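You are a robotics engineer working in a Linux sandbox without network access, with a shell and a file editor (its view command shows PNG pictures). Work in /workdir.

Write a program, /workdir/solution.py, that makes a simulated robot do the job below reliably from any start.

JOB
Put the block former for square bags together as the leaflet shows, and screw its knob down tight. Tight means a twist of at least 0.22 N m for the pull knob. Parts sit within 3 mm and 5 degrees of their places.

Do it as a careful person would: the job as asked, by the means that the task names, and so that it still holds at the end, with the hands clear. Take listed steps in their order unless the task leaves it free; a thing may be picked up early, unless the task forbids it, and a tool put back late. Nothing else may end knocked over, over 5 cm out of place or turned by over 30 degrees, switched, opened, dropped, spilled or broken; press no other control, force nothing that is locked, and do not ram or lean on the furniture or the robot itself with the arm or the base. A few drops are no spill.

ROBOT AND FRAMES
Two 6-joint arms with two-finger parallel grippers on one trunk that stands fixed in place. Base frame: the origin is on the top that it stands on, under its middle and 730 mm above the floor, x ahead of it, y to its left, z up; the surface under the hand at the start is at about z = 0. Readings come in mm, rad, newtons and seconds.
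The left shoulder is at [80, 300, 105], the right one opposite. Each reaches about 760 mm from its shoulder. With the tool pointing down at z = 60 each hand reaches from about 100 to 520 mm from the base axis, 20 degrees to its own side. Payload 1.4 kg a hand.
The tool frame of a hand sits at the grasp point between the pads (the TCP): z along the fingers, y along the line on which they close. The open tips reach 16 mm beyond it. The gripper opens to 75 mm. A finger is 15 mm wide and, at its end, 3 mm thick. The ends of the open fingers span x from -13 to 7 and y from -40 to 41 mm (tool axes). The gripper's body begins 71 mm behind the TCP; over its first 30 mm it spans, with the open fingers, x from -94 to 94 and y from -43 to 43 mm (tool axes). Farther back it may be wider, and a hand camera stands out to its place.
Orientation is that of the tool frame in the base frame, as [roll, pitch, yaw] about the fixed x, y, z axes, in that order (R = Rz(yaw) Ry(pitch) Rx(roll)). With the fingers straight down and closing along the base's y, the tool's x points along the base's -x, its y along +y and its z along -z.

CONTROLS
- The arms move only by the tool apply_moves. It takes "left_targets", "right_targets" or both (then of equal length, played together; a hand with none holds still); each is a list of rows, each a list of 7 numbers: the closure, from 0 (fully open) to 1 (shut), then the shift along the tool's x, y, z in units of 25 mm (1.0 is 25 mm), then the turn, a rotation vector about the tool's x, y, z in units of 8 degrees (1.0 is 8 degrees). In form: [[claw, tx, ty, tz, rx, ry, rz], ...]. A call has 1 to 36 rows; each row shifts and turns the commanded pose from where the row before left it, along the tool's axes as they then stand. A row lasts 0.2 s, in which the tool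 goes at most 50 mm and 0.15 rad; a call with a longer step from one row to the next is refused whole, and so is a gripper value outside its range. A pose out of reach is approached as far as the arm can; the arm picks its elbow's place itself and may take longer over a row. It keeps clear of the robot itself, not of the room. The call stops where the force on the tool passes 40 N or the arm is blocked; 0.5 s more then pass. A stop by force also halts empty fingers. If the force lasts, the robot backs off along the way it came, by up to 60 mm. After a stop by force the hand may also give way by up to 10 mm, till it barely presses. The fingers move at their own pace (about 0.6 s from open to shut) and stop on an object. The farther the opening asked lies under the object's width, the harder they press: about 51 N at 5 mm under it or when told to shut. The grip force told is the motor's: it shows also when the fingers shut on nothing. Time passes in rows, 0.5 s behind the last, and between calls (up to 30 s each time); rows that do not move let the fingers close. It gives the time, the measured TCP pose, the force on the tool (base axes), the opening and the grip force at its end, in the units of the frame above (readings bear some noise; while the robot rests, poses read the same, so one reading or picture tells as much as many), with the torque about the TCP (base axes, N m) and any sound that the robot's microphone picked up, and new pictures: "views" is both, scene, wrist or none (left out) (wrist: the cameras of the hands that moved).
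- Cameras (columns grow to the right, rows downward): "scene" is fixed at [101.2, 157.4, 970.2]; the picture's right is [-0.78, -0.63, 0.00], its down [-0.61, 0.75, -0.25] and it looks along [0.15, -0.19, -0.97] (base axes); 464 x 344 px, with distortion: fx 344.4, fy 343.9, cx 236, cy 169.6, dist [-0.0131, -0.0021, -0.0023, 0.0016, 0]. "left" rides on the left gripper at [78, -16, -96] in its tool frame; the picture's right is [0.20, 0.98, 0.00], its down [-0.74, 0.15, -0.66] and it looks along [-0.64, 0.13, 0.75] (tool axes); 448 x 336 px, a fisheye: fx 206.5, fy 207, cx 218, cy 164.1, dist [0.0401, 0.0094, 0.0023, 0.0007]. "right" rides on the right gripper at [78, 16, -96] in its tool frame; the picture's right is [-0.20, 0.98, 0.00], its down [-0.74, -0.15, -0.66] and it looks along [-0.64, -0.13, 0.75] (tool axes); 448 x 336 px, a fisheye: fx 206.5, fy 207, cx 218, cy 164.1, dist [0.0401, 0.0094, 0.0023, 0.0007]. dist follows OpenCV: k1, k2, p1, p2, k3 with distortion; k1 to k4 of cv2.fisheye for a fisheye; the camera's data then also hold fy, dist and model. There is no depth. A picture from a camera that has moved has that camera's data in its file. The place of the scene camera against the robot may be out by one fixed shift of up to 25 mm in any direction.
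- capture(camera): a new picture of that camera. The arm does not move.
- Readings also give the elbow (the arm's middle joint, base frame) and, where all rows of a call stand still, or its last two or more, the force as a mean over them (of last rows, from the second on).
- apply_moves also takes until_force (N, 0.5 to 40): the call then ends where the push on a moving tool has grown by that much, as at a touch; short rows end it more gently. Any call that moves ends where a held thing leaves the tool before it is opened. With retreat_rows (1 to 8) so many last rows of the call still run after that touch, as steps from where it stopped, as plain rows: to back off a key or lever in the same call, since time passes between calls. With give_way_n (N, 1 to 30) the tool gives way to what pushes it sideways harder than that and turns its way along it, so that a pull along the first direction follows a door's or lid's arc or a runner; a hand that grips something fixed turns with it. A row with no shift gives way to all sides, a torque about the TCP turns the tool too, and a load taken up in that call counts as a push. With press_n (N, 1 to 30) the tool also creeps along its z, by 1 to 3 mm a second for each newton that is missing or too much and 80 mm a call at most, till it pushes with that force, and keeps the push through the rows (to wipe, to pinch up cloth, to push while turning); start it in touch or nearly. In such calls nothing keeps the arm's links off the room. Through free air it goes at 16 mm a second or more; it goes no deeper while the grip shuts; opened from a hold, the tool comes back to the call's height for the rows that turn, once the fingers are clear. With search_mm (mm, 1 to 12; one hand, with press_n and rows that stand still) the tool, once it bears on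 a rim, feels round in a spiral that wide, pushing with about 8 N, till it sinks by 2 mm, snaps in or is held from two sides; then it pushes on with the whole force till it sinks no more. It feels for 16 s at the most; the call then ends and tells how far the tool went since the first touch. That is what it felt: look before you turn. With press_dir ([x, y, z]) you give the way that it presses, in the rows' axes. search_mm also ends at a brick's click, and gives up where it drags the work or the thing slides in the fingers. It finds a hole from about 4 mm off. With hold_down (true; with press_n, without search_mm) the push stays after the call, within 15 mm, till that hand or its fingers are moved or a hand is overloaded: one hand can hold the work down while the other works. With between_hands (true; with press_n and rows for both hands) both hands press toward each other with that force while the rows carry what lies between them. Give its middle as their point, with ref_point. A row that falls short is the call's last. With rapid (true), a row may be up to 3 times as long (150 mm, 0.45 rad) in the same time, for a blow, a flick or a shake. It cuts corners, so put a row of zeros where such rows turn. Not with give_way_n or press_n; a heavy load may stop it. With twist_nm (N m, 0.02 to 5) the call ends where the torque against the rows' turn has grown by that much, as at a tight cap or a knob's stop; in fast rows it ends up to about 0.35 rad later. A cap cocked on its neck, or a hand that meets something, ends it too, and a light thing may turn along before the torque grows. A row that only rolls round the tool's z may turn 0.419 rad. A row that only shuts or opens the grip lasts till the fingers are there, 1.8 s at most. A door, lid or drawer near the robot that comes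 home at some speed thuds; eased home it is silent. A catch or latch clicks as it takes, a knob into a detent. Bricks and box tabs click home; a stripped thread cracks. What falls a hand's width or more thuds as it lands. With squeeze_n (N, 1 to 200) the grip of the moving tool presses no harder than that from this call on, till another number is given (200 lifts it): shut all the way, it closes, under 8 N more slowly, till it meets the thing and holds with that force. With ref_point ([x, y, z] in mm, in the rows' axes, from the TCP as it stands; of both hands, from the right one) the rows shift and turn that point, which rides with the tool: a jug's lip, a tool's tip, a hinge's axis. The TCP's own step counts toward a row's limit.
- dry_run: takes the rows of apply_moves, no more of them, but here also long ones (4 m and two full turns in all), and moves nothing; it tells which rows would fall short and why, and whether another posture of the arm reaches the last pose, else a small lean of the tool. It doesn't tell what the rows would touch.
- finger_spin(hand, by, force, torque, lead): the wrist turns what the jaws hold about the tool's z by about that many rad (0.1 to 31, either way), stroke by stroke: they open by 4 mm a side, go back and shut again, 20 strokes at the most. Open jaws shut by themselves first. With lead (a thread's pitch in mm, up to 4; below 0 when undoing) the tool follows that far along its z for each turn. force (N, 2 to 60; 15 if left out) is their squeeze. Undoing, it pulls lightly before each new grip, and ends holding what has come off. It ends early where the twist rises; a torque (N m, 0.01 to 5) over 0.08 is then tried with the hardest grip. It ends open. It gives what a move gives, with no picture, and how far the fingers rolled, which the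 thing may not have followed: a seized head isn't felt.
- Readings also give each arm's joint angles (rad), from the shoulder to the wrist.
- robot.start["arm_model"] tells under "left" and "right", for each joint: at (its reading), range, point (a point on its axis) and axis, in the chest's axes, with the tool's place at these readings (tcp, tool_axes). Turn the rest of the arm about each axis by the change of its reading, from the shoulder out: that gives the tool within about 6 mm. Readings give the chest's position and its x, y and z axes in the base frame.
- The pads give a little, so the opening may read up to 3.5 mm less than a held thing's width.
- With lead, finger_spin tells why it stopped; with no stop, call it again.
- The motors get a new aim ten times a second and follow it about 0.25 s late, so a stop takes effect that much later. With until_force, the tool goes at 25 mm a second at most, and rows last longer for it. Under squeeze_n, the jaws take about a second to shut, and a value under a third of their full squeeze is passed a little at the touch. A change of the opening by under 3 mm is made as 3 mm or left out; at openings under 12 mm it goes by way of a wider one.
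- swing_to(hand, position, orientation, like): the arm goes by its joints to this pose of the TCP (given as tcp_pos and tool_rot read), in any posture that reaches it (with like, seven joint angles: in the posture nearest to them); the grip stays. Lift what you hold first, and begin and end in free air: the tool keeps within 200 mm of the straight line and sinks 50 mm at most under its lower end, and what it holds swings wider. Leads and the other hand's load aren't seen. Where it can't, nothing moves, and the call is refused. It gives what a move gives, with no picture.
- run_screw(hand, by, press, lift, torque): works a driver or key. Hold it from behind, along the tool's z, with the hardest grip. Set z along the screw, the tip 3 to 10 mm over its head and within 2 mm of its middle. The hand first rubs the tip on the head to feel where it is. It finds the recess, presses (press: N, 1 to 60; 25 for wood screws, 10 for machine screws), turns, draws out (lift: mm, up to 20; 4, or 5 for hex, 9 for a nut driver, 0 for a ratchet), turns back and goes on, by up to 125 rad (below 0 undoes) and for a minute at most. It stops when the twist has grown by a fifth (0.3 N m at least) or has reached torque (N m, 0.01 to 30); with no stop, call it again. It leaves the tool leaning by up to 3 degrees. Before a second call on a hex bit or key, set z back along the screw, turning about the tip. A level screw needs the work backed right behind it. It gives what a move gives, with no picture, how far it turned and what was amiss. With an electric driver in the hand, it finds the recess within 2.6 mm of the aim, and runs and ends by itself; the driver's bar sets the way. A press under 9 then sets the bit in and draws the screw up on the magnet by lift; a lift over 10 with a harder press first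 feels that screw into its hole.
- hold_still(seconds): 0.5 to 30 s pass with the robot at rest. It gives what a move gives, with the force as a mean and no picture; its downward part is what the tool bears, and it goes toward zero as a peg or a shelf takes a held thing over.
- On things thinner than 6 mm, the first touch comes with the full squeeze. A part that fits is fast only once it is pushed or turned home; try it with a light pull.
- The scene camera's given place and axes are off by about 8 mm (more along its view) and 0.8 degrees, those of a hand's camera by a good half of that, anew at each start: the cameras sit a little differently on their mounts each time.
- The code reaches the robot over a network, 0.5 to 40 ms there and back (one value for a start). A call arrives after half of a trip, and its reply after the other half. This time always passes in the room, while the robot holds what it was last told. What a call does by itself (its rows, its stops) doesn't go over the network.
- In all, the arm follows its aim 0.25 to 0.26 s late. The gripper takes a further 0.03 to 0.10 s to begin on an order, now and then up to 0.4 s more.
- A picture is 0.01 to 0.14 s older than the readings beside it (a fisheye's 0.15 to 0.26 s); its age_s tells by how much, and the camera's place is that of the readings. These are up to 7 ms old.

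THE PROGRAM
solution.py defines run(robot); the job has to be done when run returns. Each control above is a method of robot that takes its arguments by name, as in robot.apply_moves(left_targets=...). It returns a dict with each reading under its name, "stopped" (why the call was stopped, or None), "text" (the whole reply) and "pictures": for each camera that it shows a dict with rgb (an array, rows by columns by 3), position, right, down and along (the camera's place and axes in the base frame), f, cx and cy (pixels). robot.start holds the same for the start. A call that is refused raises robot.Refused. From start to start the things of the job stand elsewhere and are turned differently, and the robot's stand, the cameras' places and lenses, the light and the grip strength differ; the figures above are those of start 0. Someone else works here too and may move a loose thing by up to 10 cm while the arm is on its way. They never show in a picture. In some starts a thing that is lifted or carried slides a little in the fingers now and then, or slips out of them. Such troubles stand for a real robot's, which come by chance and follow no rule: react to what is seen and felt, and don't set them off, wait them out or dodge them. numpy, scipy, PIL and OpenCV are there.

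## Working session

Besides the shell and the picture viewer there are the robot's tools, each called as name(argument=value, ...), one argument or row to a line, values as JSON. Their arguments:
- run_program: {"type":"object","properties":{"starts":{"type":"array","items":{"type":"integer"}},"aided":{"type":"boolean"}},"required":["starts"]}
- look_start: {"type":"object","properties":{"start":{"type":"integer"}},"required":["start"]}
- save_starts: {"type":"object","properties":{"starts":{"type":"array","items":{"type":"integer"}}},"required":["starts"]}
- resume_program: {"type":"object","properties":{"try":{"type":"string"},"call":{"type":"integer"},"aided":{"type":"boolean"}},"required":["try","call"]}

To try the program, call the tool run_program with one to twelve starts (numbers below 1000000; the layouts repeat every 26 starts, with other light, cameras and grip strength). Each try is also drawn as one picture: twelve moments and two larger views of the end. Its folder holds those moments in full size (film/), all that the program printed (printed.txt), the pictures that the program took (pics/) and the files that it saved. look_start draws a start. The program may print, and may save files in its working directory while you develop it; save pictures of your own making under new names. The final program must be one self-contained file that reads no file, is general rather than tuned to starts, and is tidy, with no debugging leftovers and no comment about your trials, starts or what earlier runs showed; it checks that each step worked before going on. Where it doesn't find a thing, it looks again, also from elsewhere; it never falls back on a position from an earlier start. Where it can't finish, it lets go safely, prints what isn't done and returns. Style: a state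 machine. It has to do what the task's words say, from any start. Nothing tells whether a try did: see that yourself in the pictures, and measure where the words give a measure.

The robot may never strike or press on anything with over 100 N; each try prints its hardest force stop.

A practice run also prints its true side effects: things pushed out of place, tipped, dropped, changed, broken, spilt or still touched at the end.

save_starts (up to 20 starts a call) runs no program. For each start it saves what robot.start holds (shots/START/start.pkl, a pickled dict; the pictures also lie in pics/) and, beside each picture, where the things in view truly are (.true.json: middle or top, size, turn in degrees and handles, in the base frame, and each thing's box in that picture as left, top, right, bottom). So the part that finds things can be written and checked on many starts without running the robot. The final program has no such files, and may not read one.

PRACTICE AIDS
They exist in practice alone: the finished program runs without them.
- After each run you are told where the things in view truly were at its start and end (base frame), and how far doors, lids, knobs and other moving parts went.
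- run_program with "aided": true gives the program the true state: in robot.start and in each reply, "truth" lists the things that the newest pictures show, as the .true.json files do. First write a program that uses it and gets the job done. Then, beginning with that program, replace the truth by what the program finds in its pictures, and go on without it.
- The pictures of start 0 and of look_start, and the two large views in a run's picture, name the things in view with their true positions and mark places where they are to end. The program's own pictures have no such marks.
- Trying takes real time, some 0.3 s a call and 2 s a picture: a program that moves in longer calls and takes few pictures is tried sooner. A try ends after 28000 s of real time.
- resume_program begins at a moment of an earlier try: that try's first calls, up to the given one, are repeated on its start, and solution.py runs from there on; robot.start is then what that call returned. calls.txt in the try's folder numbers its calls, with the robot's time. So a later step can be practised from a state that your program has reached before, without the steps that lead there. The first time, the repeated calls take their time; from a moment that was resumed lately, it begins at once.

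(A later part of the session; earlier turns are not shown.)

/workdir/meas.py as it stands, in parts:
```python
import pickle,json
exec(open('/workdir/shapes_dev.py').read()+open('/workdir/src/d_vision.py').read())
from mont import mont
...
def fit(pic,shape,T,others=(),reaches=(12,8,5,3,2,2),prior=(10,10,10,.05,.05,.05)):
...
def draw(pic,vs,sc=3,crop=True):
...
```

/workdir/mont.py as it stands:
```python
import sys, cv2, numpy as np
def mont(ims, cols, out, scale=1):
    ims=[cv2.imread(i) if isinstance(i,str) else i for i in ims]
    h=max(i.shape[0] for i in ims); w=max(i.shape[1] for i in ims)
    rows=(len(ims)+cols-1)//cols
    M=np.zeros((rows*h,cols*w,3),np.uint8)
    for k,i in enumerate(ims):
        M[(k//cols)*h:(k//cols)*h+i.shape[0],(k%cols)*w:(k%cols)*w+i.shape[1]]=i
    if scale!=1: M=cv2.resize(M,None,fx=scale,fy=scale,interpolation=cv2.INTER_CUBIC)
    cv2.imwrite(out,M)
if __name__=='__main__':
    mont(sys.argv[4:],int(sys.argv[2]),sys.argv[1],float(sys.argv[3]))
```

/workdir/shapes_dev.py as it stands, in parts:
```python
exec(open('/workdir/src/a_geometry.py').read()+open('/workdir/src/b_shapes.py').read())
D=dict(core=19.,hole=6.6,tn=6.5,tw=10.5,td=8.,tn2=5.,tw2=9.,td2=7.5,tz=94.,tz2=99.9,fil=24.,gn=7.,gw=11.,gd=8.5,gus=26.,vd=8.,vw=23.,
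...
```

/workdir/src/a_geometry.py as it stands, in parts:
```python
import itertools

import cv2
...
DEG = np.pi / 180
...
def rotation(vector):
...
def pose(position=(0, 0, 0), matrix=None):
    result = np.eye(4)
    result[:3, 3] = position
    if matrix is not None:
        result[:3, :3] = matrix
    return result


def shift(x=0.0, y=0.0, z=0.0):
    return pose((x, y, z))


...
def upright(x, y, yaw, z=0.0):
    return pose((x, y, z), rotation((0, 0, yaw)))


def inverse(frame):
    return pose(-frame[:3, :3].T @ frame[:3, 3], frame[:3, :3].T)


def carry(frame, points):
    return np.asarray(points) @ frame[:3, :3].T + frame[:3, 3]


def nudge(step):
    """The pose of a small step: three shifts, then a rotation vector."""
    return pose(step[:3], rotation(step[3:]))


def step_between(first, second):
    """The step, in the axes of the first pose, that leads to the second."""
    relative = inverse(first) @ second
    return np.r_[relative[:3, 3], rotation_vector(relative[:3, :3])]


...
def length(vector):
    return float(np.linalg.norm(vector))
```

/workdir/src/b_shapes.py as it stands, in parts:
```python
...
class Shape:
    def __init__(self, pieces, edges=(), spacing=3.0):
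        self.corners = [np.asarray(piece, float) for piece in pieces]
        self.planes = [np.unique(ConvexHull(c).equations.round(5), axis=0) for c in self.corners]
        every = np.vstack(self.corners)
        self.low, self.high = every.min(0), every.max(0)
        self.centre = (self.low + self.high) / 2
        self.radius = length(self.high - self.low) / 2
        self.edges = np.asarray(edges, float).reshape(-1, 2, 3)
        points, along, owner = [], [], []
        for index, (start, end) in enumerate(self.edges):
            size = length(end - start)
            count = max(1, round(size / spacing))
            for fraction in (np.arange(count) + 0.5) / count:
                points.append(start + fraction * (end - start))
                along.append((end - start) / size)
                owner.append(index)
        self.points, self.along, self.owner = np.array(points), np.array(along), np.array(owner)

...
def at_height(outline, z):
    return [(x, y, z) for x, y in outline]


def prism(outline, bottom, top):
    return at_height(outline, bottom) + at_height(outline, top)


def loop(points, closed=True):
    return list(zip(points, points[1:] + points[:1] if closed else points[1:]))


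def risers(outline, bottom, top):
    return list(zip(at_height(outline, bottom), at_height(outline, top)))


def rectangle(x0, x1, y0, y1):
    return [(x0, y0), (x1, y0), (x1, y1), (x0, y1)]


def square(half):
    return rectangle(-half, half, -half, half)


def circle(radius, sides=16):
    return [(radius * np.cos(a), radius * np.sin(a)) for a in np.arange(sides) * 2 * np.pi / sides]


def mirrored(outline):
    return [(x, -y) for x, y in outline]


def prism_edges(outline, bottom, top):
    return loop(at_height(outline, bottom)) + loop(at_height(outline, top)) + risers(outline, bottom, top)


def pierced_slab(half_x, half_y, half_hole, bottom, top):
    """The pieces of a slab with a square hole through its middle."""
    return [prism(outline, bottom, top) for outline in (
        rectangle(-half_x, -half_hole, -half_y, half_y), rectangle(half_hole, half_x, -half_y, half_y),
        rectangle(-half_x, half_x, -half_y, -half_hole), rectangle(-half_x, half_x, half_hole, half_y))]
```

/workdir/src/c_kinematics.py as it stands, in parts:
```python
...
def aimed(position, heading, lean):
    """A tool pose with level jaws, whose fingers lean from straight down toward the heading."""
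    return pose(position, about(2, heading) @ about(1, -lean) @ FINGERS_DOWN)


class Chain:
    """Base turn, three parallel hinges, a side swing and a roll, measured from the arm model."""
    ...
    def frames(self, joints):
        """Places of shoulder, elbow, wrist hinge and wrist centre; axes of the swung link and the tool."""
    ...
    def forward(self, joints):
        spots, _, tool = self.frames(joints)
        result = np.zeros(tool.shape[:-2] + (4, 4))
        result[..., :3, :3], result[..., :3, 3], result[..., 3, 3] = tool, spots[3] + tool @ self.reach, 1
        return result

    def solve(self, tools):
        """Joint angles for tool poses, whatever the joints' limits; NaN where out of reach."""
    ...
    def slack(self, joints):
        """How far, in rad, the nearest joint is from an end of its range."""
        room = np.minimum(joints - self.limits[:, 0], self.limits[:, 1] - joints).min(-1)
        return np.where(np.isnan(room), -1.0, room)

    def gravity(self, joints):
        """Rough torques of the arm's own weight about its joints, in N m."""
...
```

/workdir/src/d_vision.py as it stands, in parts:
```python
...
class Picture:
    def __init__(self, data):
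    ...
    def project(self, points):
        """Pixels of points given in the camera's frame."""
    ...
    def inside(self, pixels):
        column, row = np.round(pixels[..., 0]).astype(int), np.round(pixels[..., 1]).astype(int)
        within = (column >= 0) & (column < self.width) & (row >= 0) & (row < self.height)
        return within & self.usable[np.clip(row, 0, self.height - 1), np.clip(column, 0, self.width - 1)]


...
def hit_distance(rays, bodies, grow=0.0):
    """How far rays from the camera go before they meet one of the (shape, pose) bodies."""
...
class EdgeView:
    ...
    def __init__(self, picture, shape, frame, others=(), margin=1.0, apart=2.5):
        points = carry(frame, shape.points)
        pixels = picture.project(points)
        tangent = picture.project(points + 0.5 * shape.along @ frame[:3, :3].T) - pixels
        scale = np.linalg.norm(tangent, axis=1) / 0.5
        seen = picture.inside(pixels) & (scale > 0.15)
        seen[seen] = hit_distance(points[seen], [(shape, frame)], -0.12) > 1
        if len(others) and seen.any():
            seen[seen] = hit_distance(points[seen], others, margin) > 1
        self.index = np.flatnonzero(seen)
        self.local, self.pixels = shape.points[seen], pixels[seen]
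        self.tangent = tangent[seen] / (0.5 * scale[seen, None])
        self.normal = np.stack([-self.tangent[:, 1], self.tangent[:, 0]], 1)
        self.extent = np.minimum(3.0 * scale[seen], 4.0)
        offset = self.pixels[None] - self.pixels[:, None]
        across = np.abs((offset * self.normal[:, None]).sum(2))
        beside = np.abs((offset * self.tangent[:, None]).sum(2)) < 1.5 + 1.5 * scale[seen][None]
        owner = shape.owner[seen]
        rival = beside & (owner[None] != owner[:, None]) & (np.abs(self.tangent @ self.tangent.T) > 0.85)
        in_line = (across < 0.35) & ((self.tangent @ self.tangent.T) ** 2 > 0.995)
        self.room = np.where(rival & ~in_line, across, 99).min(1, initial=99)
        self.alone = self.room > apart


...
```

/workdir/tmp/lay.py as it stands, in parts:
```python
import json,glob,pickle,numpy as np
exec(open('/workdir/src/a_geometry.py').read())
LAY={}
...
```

View /workdir/tmp/a.png

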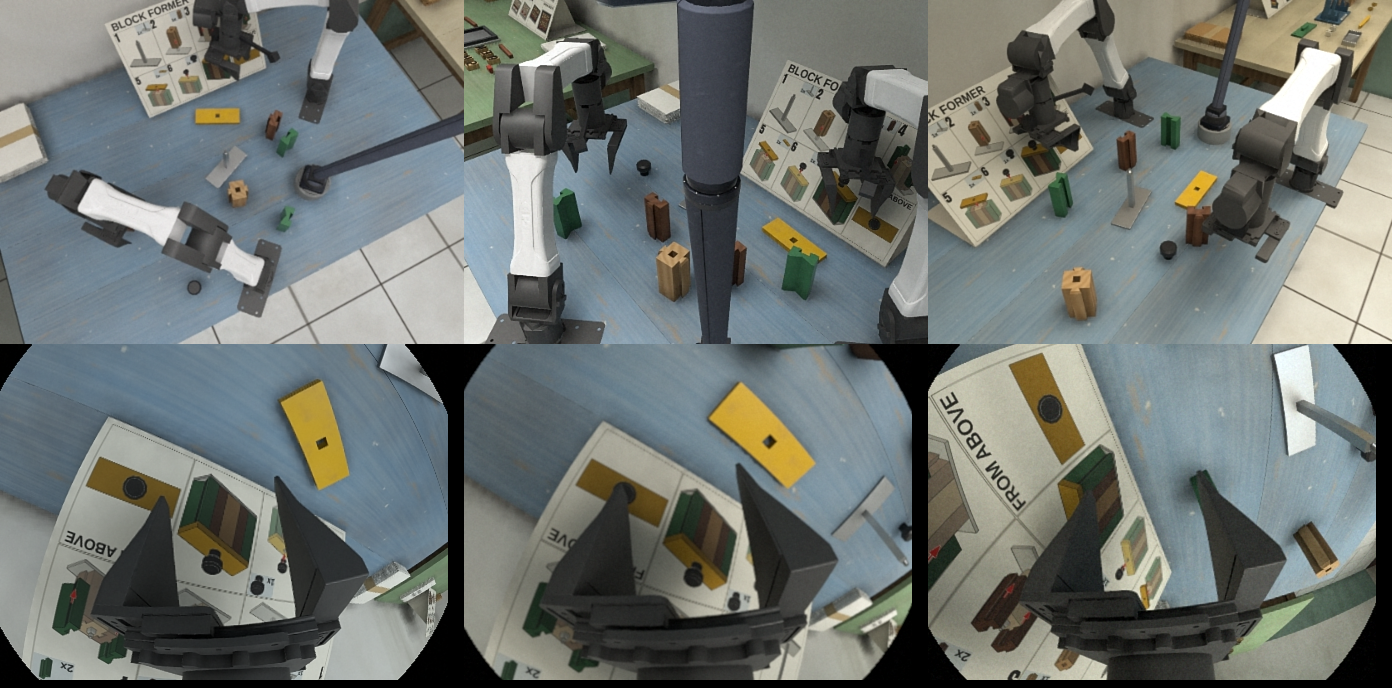

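```bash
cd /workdir && cat > tmp/kn.py <<'EOF'
import sys;sys.path.insert(0,'/workdir')
from meas import *
L=pickle.load(open('runs/007_start7/log.pkl','rb'))+pickle.load(open('runs/006_start13/log.pkl','rb'));ims=[]
for i,e in enumerate(L):
    try:t=e['tag'][3]
    except: continue
    if not isinstance(t,dict) or t['name']!='pull knob':continue
    pic=Picture(e['pic']);c=carry(inverse(pic.told_pose),t['centre']);p=pic.project(c);print(i,e['tag'][:3],length(c),p)
    im=(255*(pic.rgb[...,::-1]/255)**0.45).astype(np.uint8);ims.append(cv2.resize(cv2.getRectSubPix(im,(120,120),tuple(map(float,p))),(330,330),interpolation=cv2.INTER_CUBIC))
mont(ims[:8],4,'tmp/a.png')
EOF
python tmp/kn.py
```

```text
33 ('pull knob', 70, 165) 182.31853992394736 [204.79884199  80.69517705]
34 ('pull knob', 55, 135) 147.14112273596396 [207.86091086  81.40621786]
35 ('pull knob', 50, 175) 171.6271831616425 [196.31126547 116.09411801]
36 ('pull knob', 35, 175) 173.70368447445202 [200.29313324 111.17594268]
37 ('pull knob', 20, 185) 188.27641912889666 [201.76777782 103.67078804]
80 ('pull knob', 88, 105) 252.55961672444792 [ 156.14796609 -214.99689688]
81 ('pull knob', 75, 85) 225.68424845345325 [ 110.15795483 -279.95943051]
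82 ('pull knob', 55, 55) 297.37486443880897 [72.4051699  -4.37747027]
83 ('pull knob', 45, 75) 224.9624635355863 [ 132.50016377 -100.66514899]
84 ('pull knob', 25, 75) 225.9022354913734 [125.20223423 -47.40557196]
85 ('pull knob', 35, 75) 236.05020652395123 [131.49926561 -54.76244202]
```

View /workdir/tmp/a.png

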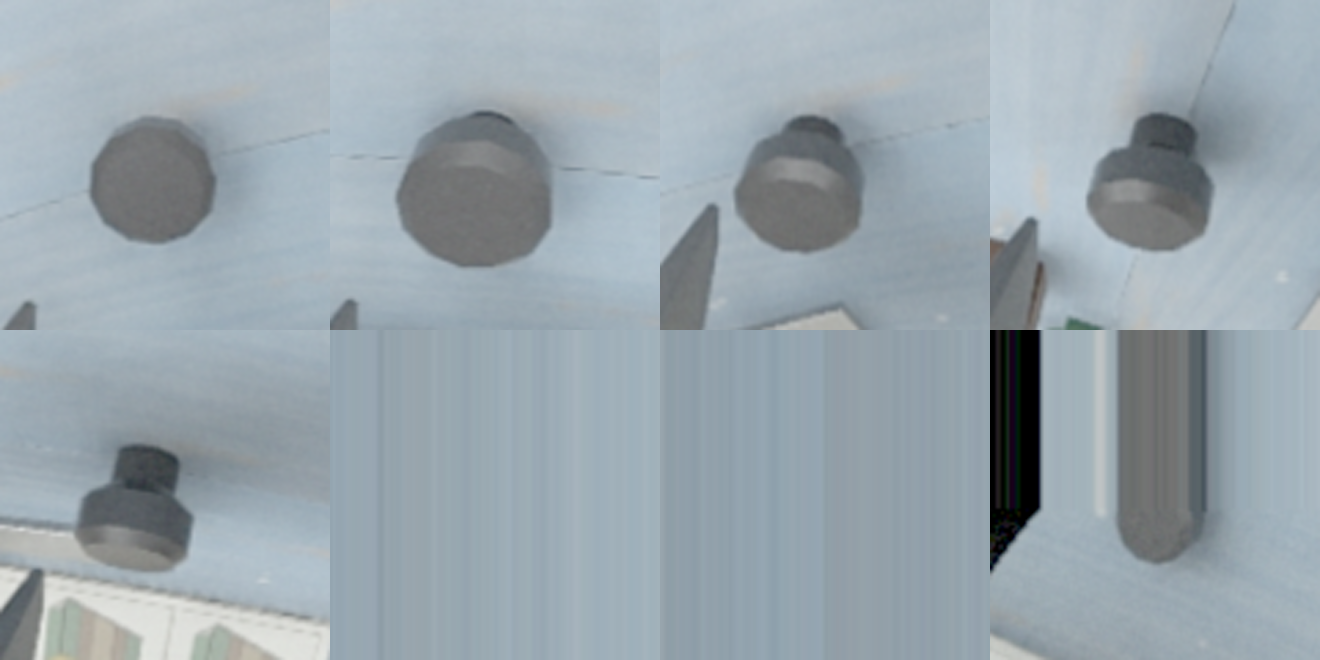

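```bash
cd /workdir && cat >> src/b_shapes.py <<'EOF'


def turned(profile, sides):
    """Pieces and edges of a many-sided body, from (radius, height) pairs."""
    rings = [at_height(circle(radius, sides), z) for radius, z in profile]
    edges = [edge for ring in rings for edge in loop(ring)]
    return [sum(rings, [])], edges + [edge for low, high in zip(rings, rings[1:]) for edge in zip(low, high)]


# ----------------------------------------------------------------------------
# The parts of the block former: z up from the foot, x along the row of blocks
# ----------------------------------------------------------------------------
BLOCK_HEIGHT, HALF_WIDTH, HALF_LENGTH = 100.0, 25.0, 69.6
PLATE_HEIGHT, COVER_HEIGHT, STUD_TOP = 3.0, 12.0, 125.0


def tongue(face, side):
    """The piece and the edges of a dovetail tongue with a tapered top."""
    def outline(neck, wide, depth):
        return [(face, -neck), (face + side * depth, -wide), (face + side * depth, wide), (face, neck)]
    full = outline(7.0, 10.6, 8.0)
    rings = [at_height(full, 0), at_height(full, 94), at_height(outline(5.1, 8.6, 6.1), BLOCK_HEIGHT)]
    edges = [edge for ring in rings for edge in loop(ring, False)]
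    return sum(rings, []), edges + list(zip(rings[0], rings[1])) + list(zip(rings[1], rings[2]))


def cheeks(face):
    """Half the outline of a grooved face, from its corner inward, and the pieces beside the groove."""
    half = [(face, HALF_WIDTH), (face, 7.8), (face + 8.5, 11.3)]
    cheek = half + [(face + 8.5, HALF_WIDTH)]
    return half, [prism(outline, 0, BLOCK_HEIGHT) for outline in (cheek, mirrored(cheek))]


def core_shape():
    (front, front_edges), (back, back_edges) = tongue(19, 1), tongue(-19, -1)
    edges = front_edges + back_edges + risers(rectangle(-19, 19, -HALF_WIDTH, HALF_WIDTH), 0, BLOCK_HEIGHT)
    for z, neck in ((0, 7.0), (BLOCK_HEIGHT, 5.1)):
        side = [(19, neck), (19, HALF_WIDTH), (-19, HALF_WIDTH), (-19, neck)]
        edges += loop(at_height(side, z), False) + loop(at_height(mirrored(side), z), False)
        edges += loop(at_height(square(6.6), z))
    return Shape(pierced_slab(19, HALF_WIDTH, 6.6, 0, BLOCK_HEIGHT) + [front, back], edges)


def filler_shape():
    (nose, edges), (groove, pieces) = tongue(8, 1), cheeks(-16)
    for z, neck in ((0, 7.0), (BLOCK_HEIGHT, 5.1)):
        half = [(8, neck), (8, HALF_WIDTH)] + groove
        edges += loop(at_height(half + mirrored(half)[::-1], z), False)
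    edges += risers(half[1:] + mirrored(half[1:]), 0, BLOCK_HEIGHT)
    return Shape(pieces + [nose, prism(rectangle(-7.5, 8, -HALF_WIDTH, HALF_WIDTH), 0, BLOCK_HEIGHT)], edges)


def gusset_shape():
    groove, pieces = cheeks(-13)
    half = [(13, 19), (13, HALF_WIDTH)] + groove
    wing = [(-4.5, 0), (4, 0), (13, 19), (13, HALF_WIDTH), (-4.5, HALF_WIDTH)]
    pieces += [prism(outline, 0, BLOCK_HEIGHT) for outline in (wing, mirrored(wing))]
    return Shape(pieces, prism_edges([(4, 0)] + half + mirrored(half)[::-1], 0, BLOCK_HEIGHT))


def cover_shape():
    edges = prism_edges(rectangle(-HALF_LENGTH, HALF_LENGTH, -HALF_WIDTH, HALF_WIDTH), 0, COVER_HEIGHT)
    edges += loop(at_height(square(6.7), 0)) + loop(at_height(square(6.7), COVER_HEIGHT))
    return Shape(pierced_slab(HALF_LENGTH, HALF_WIDTH, 6.7, 0, COVER_HEIGHT), edges)


def sole_shape():
    plate = rectangle(-HALF_LENGTH, HALF_LENGTH, -HALF_WIDTH, HALF_WIDTH)
    tip = at_height(square(3.8), 115.7)
    pieces = [prism(plate, 0, PLATE_HEIGHT), prism(square(6), PLATE_HEIGHT, 112.7) + tip,
              prism(circle(4, 8), 115.7, STUD_TOP)]
    return Shape(pieces, prism_edges(plate, 0, PLATE_HEIGHT) + prism_edges(square(6), PLATE_HEIGHT, 112.7))


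def knob_shape(p=(10, 14, 14, 19, 31, 16)):
    neck, neck_edges = turned([(p[0], 0), (p[0], p[1])], 16)
    head, head_edges = turned([(p[2], p[1]), (19, p[3]), (19, p[4]), (p[5], 35)], 12)
    return Shape(neck + head, neck_edges + head_edges, outline_only=True)


# ----------------------------------------------------------------------------
# The hand, in the tool frame
# ----------------------------------------------------------------------------
FULL_OPENING = 75.0
FINGER_FRONT = [(5.8, 2.8, 15.7), (6.2, 5.1, 1.5), (7.1, 7.1, -13.5), (8.3, 14.2, -33.5), (9, 24, -56), (9, 24, -65)]
FINGER_BACK = [(-5.8, 0.7, 16.4), (-19.1, 0.7, 1.2), (-29, 0.7, -13.5), (-41, 0.7, -33.5), (-60, 0.7, -56),
               (-88, 0.7, -65)]


@functools.lru_cache(maxsize=None)
def hand_shape(opening):
    """The fingers and their carriage; the edges are the outline of the fingers' ends."""
    pieces, edges = [prism(rectangle(-94, 10, -52, 52), -92, -65)], []
    for side in (1, -1):
        front, back = [[(x, side * (y + opening / 2), z) for x, y, z in line] for line in (FINGER_FRONT, FINGER_BACK)]
        inner = [(x - 1.2, b[1], z + 0.7) for (x, _, z), b in zip(front, back)]
        pieces += [front[a:b] + back[a:b] + inner[a:b] for a, b in ((0, 2), (1, 3), (2, 4), (3, 6))]
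        edges += loop(front[3::-1] + inner[:1] + back[:3], False)
    return Shape(pieces, edges, spacing=2.0)
EOF
python - <<'EOF'
import re
s=open('/workdir/src/b_shapes.py').read()
s=s.replace("def __init__(self, pieces, edges=(), spacing=3.0):\n","def __init__(self, pieces, edges=(), spacing=3.0, outline_only=False):\n        self.outline_only = outline_only\n")
open('/workdir/src/b_shapes.py','w').write(s)
s=open('/workdir/src/a_geometry.py').read()
s=s.replace("import itertools\n","import functools\nimport itertools\n")
open('/workdir/src/a_geometry.py','w').write(s)
s=open('/workdir/src/d_vision.py').read()
s=s.replace("""        if len(others) and seen.any():
            seen[seen] = hit_distance(points[seen], others, margin) > 1
""","""        if len(others) and seen.any():
            seen[seen] = hit_distance(points[seen], others, margin) > 1
        if shape.outline_only and seen.any():
            aside = np.cross(points[seen], shape.along[seen] @ frame[:3, :3].T)
            aside *= 0.15 / np.linalg.norm(aside, axis=1, keepdims=True)
            seen[seen] = np.maximum(*[hit_distance(points[seen] + side * aside, [(shape, frame)])
                                      for side in (1, -1)]) == np.inf
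""")
open('/workdir/src/d_vision.py','w').write(s)
EOF
cat > tmp/kn2.py <<'EOF'
import sys;sys.path.insert(0,'/workdir')
from meas import *
L=pickle.load(open('runs/007_start7/log.pkl','rb'));p=np.array((10,14,14,19,31,16.));V=[]
for e in L[33:38]:
    t=e['tag'][3];pic=Picture(e['pic']);best=None
    for yaw in(0,10,20):
      T0=inverse(pic.told_pose)@upright(*t['centre'][:2],(t['yaw']+yaw)*DEG)
      for dx in(-8,0,8):
        for dy in(-8,0,8):
            f=fit(pic,knob_shape(),shift(dx,dy,0)@T0,prior=(10,10,10,.03,.03,.1))
            if f is None:continue
            q=f[3].mean()
            if best is None or q>best[0]:best=(q,f[0],T0)
    V.append([pic,best[1],best[2]])
def score(p,keep=False):
    S=knob_shape(p);tot=0;ims=[]
    for v in V:
        f=fit(v[0],S,v[1],reaches=(2,2),prior=(5,5,5,.01,.01,.1));tot+=np.minimum(f[4]**2,.6**2)[f[1].alone].mean()
        if keep:v[1]=f[0];ims.append(draw(v[0],[(f[1].pixels,f[3]>1)],8))
    if keep:mont(ims,5,'tmp/a.png')
    return tot
b=score(p,True)
for st in(1,1,1,.5,.5,.25,.25):
    for j in range(6):
        for s in(st,-st):
            q=p.copy();q[j]+=s;c=score(q)
            if c<b:b,p=c,q
    b=score(p,True);print(p,b)
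for v in V:print((step_between(v[2],v[1])*[1,1,1,57,57,57]).round(1))
EOF
OMP_NUM_THREADS=1 python tmp/kn2.py
```

```text
[11. 15. 14. 18. 31. 15.] 0.2933308552110644
[11. 15. 14. 18. 31. 15.] 0.2810029766510469
[11. 15. 14. 18. 31. 15.] 0.2715857844865327
[11.  15.  14.  18.  30.5 15. ] 0.2500115997240481
[11.  15.  14.  18.  30.5 15. ] 0.2522002809707985
[11.  15.  14.  18.  30.5 15. ] 0.25783167673386864
[11.  15.  14.  18.  30.5 15. ] 0.24586295346242693
[-4.4 -0.3  0.2 -0.2  0.2 -2.1]
[-4.6 -2.   1.9  1.  -1.2 -2.9]
[-7.5  0.9  1.5  0.2 -1.5 -1.3]
[-5.4  1.2  1.8 -2.7 -1.6 -7.6]
[-8.3 -0.3  5.2 -0.4 -0.1 -3.4]
```

View /workdir/tmp/a.png

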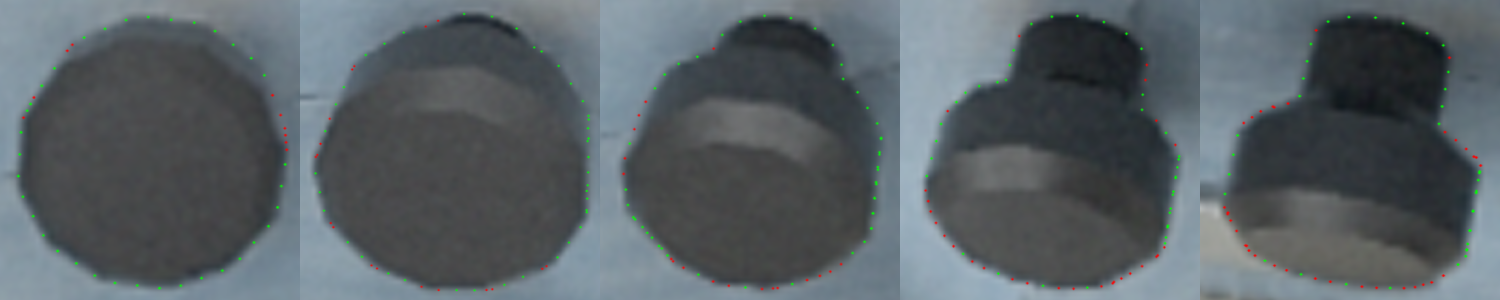

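```bash
cd /workdir && python - <<'EOF'
s=open('/workdir/src/b_shapes.py').read()
a=s.index("def knob_shape");b=s.index("    return Shape(neck + head")
s=s[:a]+'''def knob_shape():
    neck, neck_edges = turned([(11, 0), (11, 13)], 16)
    head, head_edges = turned([(11, 13), (19, 18), (19, 30.5), (15.3, 35)], 12)
'''+s[b:]
open('/workdir/src/b_shapes.py','w').write(s)
EOF
cat > tmp/cov.py <<'EOF'
import pickle,sys
exec(''.join(open(f'/workdir/src/{n}.py').read()+'\n' for n in('a_geometry','b_shapes','c_kinematics','d_vision')))
NM={'former sole':sole_shape(),'core block':core_shape(),'filler block':filler_shape(),'gusset block':gusset_shape(),'cover plate':cover_shape(),'pull knob':knob_shape()}
tent=Shape([[(x,y,z) for x in(-210,210) for y,z in((-96,0),(96,0),(40,265))]])
LAY=pickle.load(open('tmp/layouts.pkl','rb'));st=pickle.load(open('shots/0/start.pkl','rb'))
C={h:Chain(st['arm_model'][h],np.array(st['chest position'])) for h in('left','right')};print(C['left'].limits.T,C['right'].limits.T)
P={h:Picture(st['pictures'][h]) for h in C};M={h:inverse(pose(st[h+'_tcp_pos'],Rotation.from_euler('xyz',st[h+'_tool_rot']).as_matrix()))@P[h].told_pose for h in C}
def view(h,az,r,z,lean,roll=0):
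    s=-1 if h=='left' else 1;a=s*az*DEG
    return aimed(C[h].base+(r*np.cos(a),r*np.sin(a),z),a+s*roll*DEG,lean*DEG)
rng=np.random.default_rng(0)
def cover(V):
    out=[]
    for s,T in LAY.items():
        B=[(NM.get(t['name'],tent),upright(*t['centre'][:2],t['yaw']*DEG),t) for t in T if 'bag' not in t['name']]
        for sh,F,t in B:
            if sh is tent:continue
            v=[]
            for h in C:
                for w in V:
                    Tl=view(h,*w);K=inverse(Tl@M[h]);pts=carry(K@F,sh.points[::3]);ok=P[h].inside(P[h].project(pts))
                    ok&=hit_distance(pts,[(a,K@b) for a,b,c in B if c is not t]+[(hand_shape(75),inverse(M[h]))])>1
                    if ok.mean()>.8:v.append(round(length(pts.mean(0))))
            out.append((len(v),min(v+[9999]),s,t['name'][:3],t['centre'][:2]))
    return out
for V in([(a,200,205,14) for a in(-45,-10,25,60)],[(a,200,235,20) for a in(-45,-10,25,60)],[(-35,200,205,14),(-10,230,280,30),(10,200,205,14),(35,230,280,30),(60,190,190,10,30)]):
    print(V,[round(float(C['right'].slack(C['right'].solve(view('right',*w)))),2) for w in V]);o=cover(V)
    print(np.bincount([x[0] for x in o]),np.percentile([x[1] for x in o],[50,90,99]));print([x for x in sorted(o) if x[0]<2])
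EOF
OMP_NUM_THREADS=1 python tmp/cov.py
```

```text
[[-2.58309 -1.53589  0.03491 -1.53589  0.03491 -2.05949]
 [ 3.01942  2.05949  3.05433  1.53589  3.10669  2.05949]] [[-2.58309 -1.53589  0.03491 -1.53589  0.03491 -2.05949]
 [ 3.01942  2.05949  3.05433  1.53589  3.10669  2.05949]]
[(-45, 200, 205, 14), (-10, 200, 205, 14), (25, 200, 205, 14), (60, 200, 205, 14)] [0.09, 0.09, 0.09, 0.09]
[ 4 20 29 42 64 45  4] [ 337.   457.9 9999. ]
[(0, 9999, 7, 'cor', [208.0, 310.0]), (0, 9999, 9, 'gus', [170.0, -210.0]), (0, 9999, 11, 'pul', [160.0, 315.0]), (0, 9999, 17, 'gus', [485.0, 85.0]), (1, 242, 23, 'fil', [172.0, 187.0]), (1, 251, 10, 'fil', [161.0, -125.0]), (1, 273, 1, 'pul', [174.0, 189.0]), (1, 279, 10, 'pul', [216.0, 384.0]), (1, 285, 13, 'for', [224.0, 202.0]), (1, 287, 11, 'cov', [146.0, -135.0]), (1, 315, 17, 'cov', [142.0, 56.0]), (1, 401, 8, 'cor', [74.0, 123.0]), (1, 414, 10, 'gus', [45.0, 137.0]), (1, 418, 20, 'cov', [62.0, -109.0]), (1, 420, 5, 'fil', [13.0, 136.0]), (1, 421, 19, 'cov', [95.0, 115.0]), (1, 444, 3, 'cor', [398.0, -4.0]), (1, 444, 22, 'gus', [396.0, 0.0]), (1, 450, 1, 'cov', [140.0, -147.0]), (1, 455, 16, 'cov', [111.0, -159.0]), (1, 532, 8, 'cov', [228.0, -205.0]), (1, 534, 5, 'cov', [190.0, 214.0]), (1, 574, 18, 'pul', [170.0, 268.0]), (1, 617, 12, 'cov', [232.0, 304.0])]
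[(-45, 200, 235, 20), (-10, 200, 235, 20), (25, 200, 235, 20), (60, 200, 235, 20)] [0.06, 0.06, 0.06, 0.06]
[ 2 22 22 28 75 50  9] [367.5  495.   689.45]
[(0, 9999, 8, 'gus', [224.0, -322.0]), (0, 9999, 13, 'for', [224.0, 202.0]), (1, 278, 2, 'gus', [260.0, -285.0]), (1, 335, 17, 'cov', [142.0, 56.0]), (1, 417, 8, 'cor', [74.0, 123.0]), (1, 430, 10, 'gus', [45.0, 137.0]), (1, 435, 5, 'fil', [13.0, 136.0]), (1, 436, 20, 'cov', [62.0, -109.0]), (1, 438, 19, 'cov', [95.0, 115.0]), (1, 458, 11, 'cov', [146.0, -135.0]), (1, 467, 1, 'cov', [140.0, -147.0]), (1, 472, 16, 'cov', [111.0, -159.0]), (1, 495, 1, 'pul', [174.0, 189.0]), (1, 495, 9, 'gus', [170.0, -210.0]), (1, 535, 15, 'cor', [220.0, 221.0]), (1, 537, 13, 'gus', [207.0, -225.0]), (1, 546, 8, 'cov', [228.0, -205.0]), (1, 564, 7, 'cov', [236.0, -224.0]), (1, 564, 17, 'gus', [485.0, 85.0]), (1, 580, 6, 'cor', [219.0, 271.0]), (1, 600, 11, 'pul', [160.0, 315.0]), (1, 613, 7, 'cor', [208.0, 310.0]), (1, 629, 12, 'cov', [232.0, 304.0]), (1, 694, 10, 'pul', [216.0, 384.0])]
[(-35, 200, 205, 14), (-10, 230, 280, 30), (10, 200, 205, 14), (35, 230, 280, 30), (60, 190, 190, 10, 30)] [0.09, 0.08, 0.09, 0.08, 0.06]
[ 1 10 31 27 47 47 33 10  2] [328.5  464.2  590.72]
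[(0, 9999, 20, 'pul', [400.0, 84.0]), (1, 254, 8, 'cor', [74.0, 123.0]), (1, 256, 10, 'gus', [45.0, 137.0]), (1, 258, 1, 'pul', [174.0, 189.0]), (1, 262, 13, 'for', [224.0, 202.0]), (1, 271, 5, 'fil', [13.0, 136.0]), (1, 293, 19, 'cov', [95.0, 115.0]), (1, 302, 20, 'cov', [62.0, -109.0]), (1, 317, 17, 'cov', [142.0, 56.0]), (1, 471, 16, 'cov', [111.0, -159.0]), (1, 504, 24, 'cov', [523.0, -481.0])]
```

```bash
cd /workdir && cat > src/e_belief.py <<'EOF'
# ----------------------------------------------------------------------------
# One Kalman filter over the arms' calibration errors and the parts' poses
# ----------------------------------------------------------------------------
class Belief:
    """Holds the covariance; each owner keeps its own values and takes corrections."""

    def __init__(self):
        self.spread = np.zeros((0, 0))
        self.owners = []

    def enrol(self, owner, sigma):
        owner.slot = np.arange(len(self.spread), len(self.spread) + len(sigma))
        self.spread = np.pad(self.spread, (0, len(sigma)))
        self.owners.append(owner)
        self.fade(owner.slot, 0, sigma)

    def fade(self, slot, keep, sigma):
        """Keep only a share of what is known of some values, and add this much doubt."""
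        self.spread[slot] *= keep
        self.spread[:, slot] *= keep
        self.spread[slot, slot] += np.square(sigma)

    def foresee(self, slopes):
        return slopes @ self.spread @ slopes.T

    def update(self, slopes, information, pull):
        """Take in a measured pose, given by its information matrix and its pull on the foreseen one."""
        gain = self.spread @ slopes.T @ np.linalg.inv(np.eye(6) + information @ self.foresee(slopes))
        step = gain @ pull
        self.spread -= gain @ information @ slopes @ self.spread
        self.spread = (self.spread + self.spread.T) / 2
        for owner in self.owners:
            owner.correct(step[owner.slot])
EOF
cat > src/f_arm.py <<'EOF'
# ----------------------------------------------------------------------------
# An arm: where it truly is, what room it takes, and how it is moved
# ----------------------------------------------------------------------------
class Trouble(Exception):
    """A step did not work out."""


def spread_of(mm, degrees):
    return np.r_[np.broadcast_to(mm, 3), np.broadcast_to(degrees, 3) * DEG]


STAND, OFFSET, SAG, DRIFT, MOUNT = (slice(6 * index, 6 * index + 6) for index in range(5))
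ARM_DOUBT = np.r_[spread_of(4.0, 0.8), np.full(6, 1.4 * DEG), np.array([0, 0.1, 0.3, 1.2, 2.0, 0]) * DEG,
                  spread_of(0.7, 0.22), spread_of((2.6, 2.8, 4.8), 0.4)]
FRICTION_LEAD = np.array([6, 12, 11, 14, 11, 10]) * 1e-3


@functools.lru_cache(maxsize=None)
def hand_balls(side, opening):
    """Balls (x, y, z, radius) that cover the hand, fingers first."""
    balls = []
    for sign, z in itertools.product((1, -1), (14, 7, 0, -10, -22, -36, -54)):
        radius = np.interp(-z, (-14, 14, 56), (2.0, 3.6, 12.5))
        front, back = 7 - radius, np.interp(-z, (-16, 33, 56), (-6, -41, -60)) + radius
        for x in np.linspace(back, front, 3 if z > -15 else 4):
            balls.append((x, sign * (opening / 2 + radius), z, radius))
    balls += [(x, y, -80, 17) for x in (-82, -56, -30, -4) for y in (-38, -13, 13, 38)]
    toward = -16 if side == 'left' else 16
    balls += [(-44, 0, -112, 36), (10, 0, -112, 16), (35, toward / 3, -112, 15), (58, toward / 2, -112, 16),
              (85, toward, -105, 25)]
    return np.array(balls, float)


class Arm:
    def __init__(self, rig, side):
        start = rig.robot.start
        self.rig, self.side = rig, side
        self.inward = -1 if side == 'left' else 1
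        self.chain = Chain(start['arm_model'][side], np.array(start['chest position']))
        self.read(start)
        self.command, self.in_step = self.told_tool, True
        self.told_mount = inverse(self.told_tool) @ Picture(start['pictures'][side]).told_pose
        self.errors = np.zeros(len(ARM_DOUBT))
        self.looked_from = self.joints
        self.lead = np.array([-FRICTION_LEAD, FRICTION_LEAD])
        self.closure, self.load = 0.0, None
        rig.belief.enrol(self, ARM_DOUBT)

    def read(self, reply):
        turned_by = Rotation.from_euler('xyz', reply[self.side + '_tool_rot']).as_matrix()
        self.told_tool = pose(reply[self.side + '_tcp_pos'], turned_by)
        self.joints = self.chain.solve(self.told_tool)
        self.opening = reply[self.side + '_opening']

    def correct(self, step):
        self.errors += step

    # Where it truly is
    def stand(self):
        return pose(self.chain.base) @ nudge(self.errors[STAND]) @ pose(-self.chain.base)

    def bend(self, joints):
        return self.errors[OFFSET] + self.errors[SAG] * self.chain.gravity(joints)

    def tool(self, joints=None):
        joints = self.joints if joints is None else joints
        return self.stand() @ self.chain.forward(joints + self.bend(joints)) @ nudge(self.errors[DRIFT])

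    def mount(self):
        return self.told_mount @ nudge(self.errors[MOUNT])

    def solve(self, tools):
        """The joint readings at which the tool truly stands in these poses."""
        true = self.chain.solve(inverse(self.stand()) @ tools @ inverse(nudge(self.errors[DRIFT])))
        return true - self.bend(true - self.bend(true))

    def slack(self, tools):
        return self.chain.slack(self.solve(tools))

    def balls(self, joints, opening):
        """Centres and radii of balls that cover hand, wrist and forearm, for a batch of joints."""
        (_, elbow, hinge, wrist), swung, axes = self.chain.frames(joints + self.bend(joints))
        hand = hand_balls(self.side, round(opening))
        centres = wrist[:, None] + (hand[:, :3] + self.chain.reach) @ axes.transpose(0, 2, 1)
        links = [wrist, wrist + 58 * swung[..., 0]] + [hinge + share * (elbow - hinge) for share in (0, .25, .5, .75, 1)]
        centres = np.concatenate([centres, np.stack(links, 1)], 1)
        return carry(self.stand(), centres), np.r_[hand[:, 3], np.full(len(links), 46.0)]

    # How it is moved
    def rows_to(self, joints, pace):
        """Rows that take the command along a straight line in joint space."""
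        start = self.chain.solve(self.command)
        marks = self.chain.forward(np.linspace(start, joints, 9))
        steps = np.array([step_between(a, b) for a, b in zip(marks, marks[1:])])
        count = 8 * max(np.linalg.norm(steps[:, :3], axis=1).max() / pace,
                        np.linalg.norm(steps[:, 3:], axis=1).max() / min(0.13, pace / 200))
        rows = []
        for tool in self.chain.forward(np.linspace(start, joints, max(1, int(np.ceil(count))) + 1)[1:]):
            rows.append(self.row(step_between(self.command, tool)))
            self.command = tool
        return rows

    def row(self, step=np.zeros(6)):
        return [float(value) for value in np.r_[self.closure, step[:3] / 25, step[3:] / (8 * DEG)]]

    def send(self, rows, **options):
        for first in range(0, len(rows), 36):
            reply = self.rig.call('apply_moves', **{self.side + '_targets': rows[first:first + 36]}, **options)
            if reply['stopped'] or 'out of reach' in reply['text']:
                self.command, self.in_step = self.told_tool, False
                raise Trouble(f"the {self.side} arm stopped: {reply['stopped'] or 'out of reach'}")
        return reply

    def follow(self, path, pace=32.0):
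        low, high = self.chain.limits.T
        self.send([row for joints in path for row in self.rows_to(np.clip(joints, low + 0.01, high - 0.01), pace)])

    def get_in_step(self):
        """After a stop the command is only roughly known; in free air, set it anew."""
        if not self.in_step:
            angles = Rotation.from_matrix(self.told_tool[:3, :3]).as_euler('xyz')
            self.command, self.in_step = self.told_tool, True
            self.rig.call('swing_to', hand=self.side, position=self.command[:3, 3].tolist(), orientation=angles.tolist())


class Rig:
    def __init__(self, robot):
        self.robot, self.belief = robot, Belief()
        self.arms = [Arm(self, side) for side in ('left', 'right')]

    def call(self, control, **arguments):
        try:
            reply = getattr(self.robot, control)(**arguments)
        except self.robot.Refused as refusal:
            raise Trouble(f'{control} was refused: {refusal}') from refusal
        for arm in self.arms:
            arm.read(reply)
        return reply
EOF
cat > devload.py <<'EOF'
import glob,pickle,sys,time
sys.path.insert(0,'/workdir')
for _f in sorted(glob.glob('/workdir/src/*.py')):exec(compile(open(_f).read(),_f,'exec'))
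np.set_printoptions(linewidth=200,suppress=True,precision=2)
NM={'former sole':'sole','core block':'core','filler block':'filler','gusset block':'gusset','cover plate':'cover','pull knob':'knob'}
EOF
cat > solution.py <<'EOF'
exec(open('/workdir/devload.py').read())
def run(robot):
    rig=Rig(robot);log=[];LAY=pickle.load(open('/workdir/tmp/layouts.pkl','rb'))
    import os;s=int(os.getcwd().split('start')[-1]);L=[t for t in LAY[s%26] if t['name']=='leaflet'][0];K=inverse(upright(*L['centre'][:2],L['yaw']*DEG))
    def safe(a,q):
        c,r=a.balls(np.linspace(a.joints,q,12),75);c=carry(K,c)
        return (np.maximum.reduce([np.abs(c[...,0])-210,c[...,1]-96,c[...,2]-265,-(c[...,1]+96)*.892+c[...,2]*.452])-r).min()>22
    def view(a,az,r,z,lean,roll=0):
        h=a.inward*az*DEG;return a.solve(aimed(a.chain.base+(r*np.cos(h),r*np.sin(h),z),h+a.inward*roll*DEG,lean*DEG))
    def snap(a,tag):
        r=a.send([a.row()],views='wrist');log.append(dict(tag=tag,side=a.side,joints=a.joints,opening=a.opening,pic=r['pictures'][a.side],other=[b.joints for b in rig.arms if b is not a][0]))
    try:
        for a in rig.arms:
            p=a.tool()[:3,3];h=np.arctan2(*(p-a.chain.base)[1::-1]);T=a.tool();path=[]
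            for z in np.linspace(p[2]+15,335,9):
                for lean in np.arange(0,60,1.5):
                    q=a.solve(pose((p[0],p[1],z),rotation(lean*DEG*np.array([np.sin(h),-np.cos(h),0]))@T[:3,:3]))
                    if a.chain.slack(q)>.06:break
                path.append(q)
            a.follow(path+[view(a,-35,230,335,42)])
        for a in rig.arms:
            for v in((-35,230,335,42),(5,230,335,42),(45,230,335,42)):a.follow([view(a,*v)]);snap(a,v)
            for v in((35,230,280,30),(60,190,190,10,30),(10,200,205,14),(-10,230,280,30),(-35,200,205,14),(-20,200,190,15,80)):
                q=view(a,*v)
                if safe(a,q):a.follow([q]);snap(a,v)
                else:print('skip',a.side,v)
            q=view(a,-35,230,335,42)
            if not safe(a,q):a.follow([view(a,v[0],170,335,42)])
            a.follow([q])
    finally:
        pickle.dump(dict(start={k:v for k,v in robot.start.items()},log=log),open('log.pkl','wb'))
EOF
```

```text
(no output)
```

run_program(
  starts=[0,25,10],
)

```text
start 0: the program ran to its end; ended at 60 s after 40 calls; force stops 0; side effects: none; picture: runs/011_start0/film.png
truly, at the start (base frame, mm): former sole middle [186.0, -58.0, 63.0], turned -83.0 degrees; core block middle [280.0, -177.0, 50.0], turned 150.0 degrees; filler block middle [274.0, 230.0, 50.0], turned 112.0 degrees; gusset block middle [350.0, 202.0, 50.0], turned -175.0 degrees; filler block middle [291.0, -5.0, 50.0], turned 29.0 degrees; gusset block middle [366.0, -283.0, 50.0], turned -76.0 degrees; cover plate middle [475.0, -171.0, 6.0], turned -176.0 degrees; pull knob middle [493.0, 184.0, 18.0], turned 100.0 degrees; banded white bag stack middle [660.0, 510.0, 19.0], turned 2.0 degrees; leaflet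 middle [661.0, -37.0, 133.0], turned -89.0 degrees
truly, at the end (base frame, mm): former sole middle [186.0, -58.0, 63.0], turned -83.0 degrees; core block middle [280.0, -177.0, 50.0], turned 150.0 degrees; filler block middle [274.0, 230.0, 50.0], turned 112.0 degrees; gusset block middle [350.0, 202.0, 50.0], turned -175.0 degrees; filler block middle [291.0, -5.0, 50.0], turned 29.0 degrees; gusset block middle [366.0, -283.0, 50.0], turned -76.0 degrees; cover plate middle [475.0, -171.0, 6.0], turned -176.0 degrees; pull knob middle [493.0, 184.0, 18.0], turned 100.0 degrees

start 25: the program ran to its end; ended at 52 s after 35 calls; force stops 0; side effects: none; picture: runs/011_start25/film.png
truly, at the start (base frame, mm): former sole middle [383.0, -16.0, 63.0], turned -166.0 degrees; core block middle [655.0, 75.0, 50.0], turned -142.0 degrees; filler block middle [385.0, 170.0, 50.0], turned 33.0 degrees; gusset block middle [484.0, -149.0, 50.0], turned -69.0 degrees; filler block middle [260.0, -122.0, 50.0], turned 89.0 degrees; gusset block middle [117.0, -81.0, 50.0], turned -176.0 degrees; cover plate middle [245.0, 86.0, 6.0], turned 3.0 degrees; pull knob middle [455.0, 140.0, 18.0], turned 154.0 degrees; leaflet middle [479.0, -334.0, 133.0], turned -177.0 degrees
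truly, at the end (base frame, mm): former sole middle [383.0, -16.0, 63.0], turned -166.0 degrees; core block middle [655.0, 75.0, 50.0], turned -142.0 degrees; filler block middle [385.0, 170.0, 50.0], turned 33.0 degrees; gusset block middle [484.0, -149.0, 50.0], turned -69.0 degrees; filler block middle [260.0, -122.0, 50.0], turned 89.0 degrees; gusset block middle [117.0, -81.0, 50.0], turned -176.0 degrees; cover plate middle [245.0, 86.0, 6.0], turned 3.0 degrees; pull knob middle [455.0, 140.0, 18.0], turned 154.0 degrees; leaflet middle [479.0, -334.0, 133.0], turned -177.0 degrees
skip right (-10, 230, 280, 30)
skip right (-35, 200, 205, 14)
skip right (-20, 200, 190, 15, 80)

start 10: the program ran to its end; ended at 61 s after 41 calls; force stops 0; side effects: none; picture: runs/011_start10/film.png
truly, at the start (base frame, mm): former sole middle [253.0, 30.0, 63.0], turned 70.0 degrees; core block middle [190.0, 113.0, 50.0], turned -149.0 degrees; filler block middle [456.0, 280.0, 50.0], turned 11.0 degrees; gusset block middle [104.0, -82.0, 50.0], turned 155.0 degrees; filler block middle [161.0, -125.0, 50.0], turned -6.0 degrees; gusset block middle [45.0, 137.0, 50.0], turned 1.0 degrees; cover plate middle [337.0, -119.0, 6.0], turned -160.0 degrees; pull knob middle [216.0, 384.0, 18.0], turned -173.0 degrees; leaflet middle [462.0, -261.0, 133.0], turned -134.0 degrees
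truly, at the end (base frame, mm): former sole middle [253.0, 30.0, 63.0], turned 70.0 degrees; core block middle [190.0, 113.0, 50.0], turned -149.0 degrees; filler block middle [456.0, 280.0, 50.0], turned 11.0 degrees; gusset block middle [104.0, -82.0, 50.0], turned 155.0 degrees; filler block middle [161.0, -125.0, 50.0], turned -6.0 degrees; gusset block middle [45.0, 137.0, 50.0], turned 1.0 degrees; cover plate middle [337.0, -119.0, 6.0], turned -160.0 degrees; pull knob middle [216.0, 384.0, 18.0], turned -173.0 degrees; leaflet middle [462.0, -261.0, 133.0], turned -134.0 degrees
```

```bash
cd /workdir; tail runs/01[123]*/printed.txt
```

```text
==> runs/011_start0/printed.txt <==

==> runs/011_start10/printed.txt <==

==> runs/011_start25/printed.txt <==
skip right (-10, 230, 280, 30)
skip right (-35, 200, 205, 14)
skip right (-20, 200, 190, 15, 80)
```

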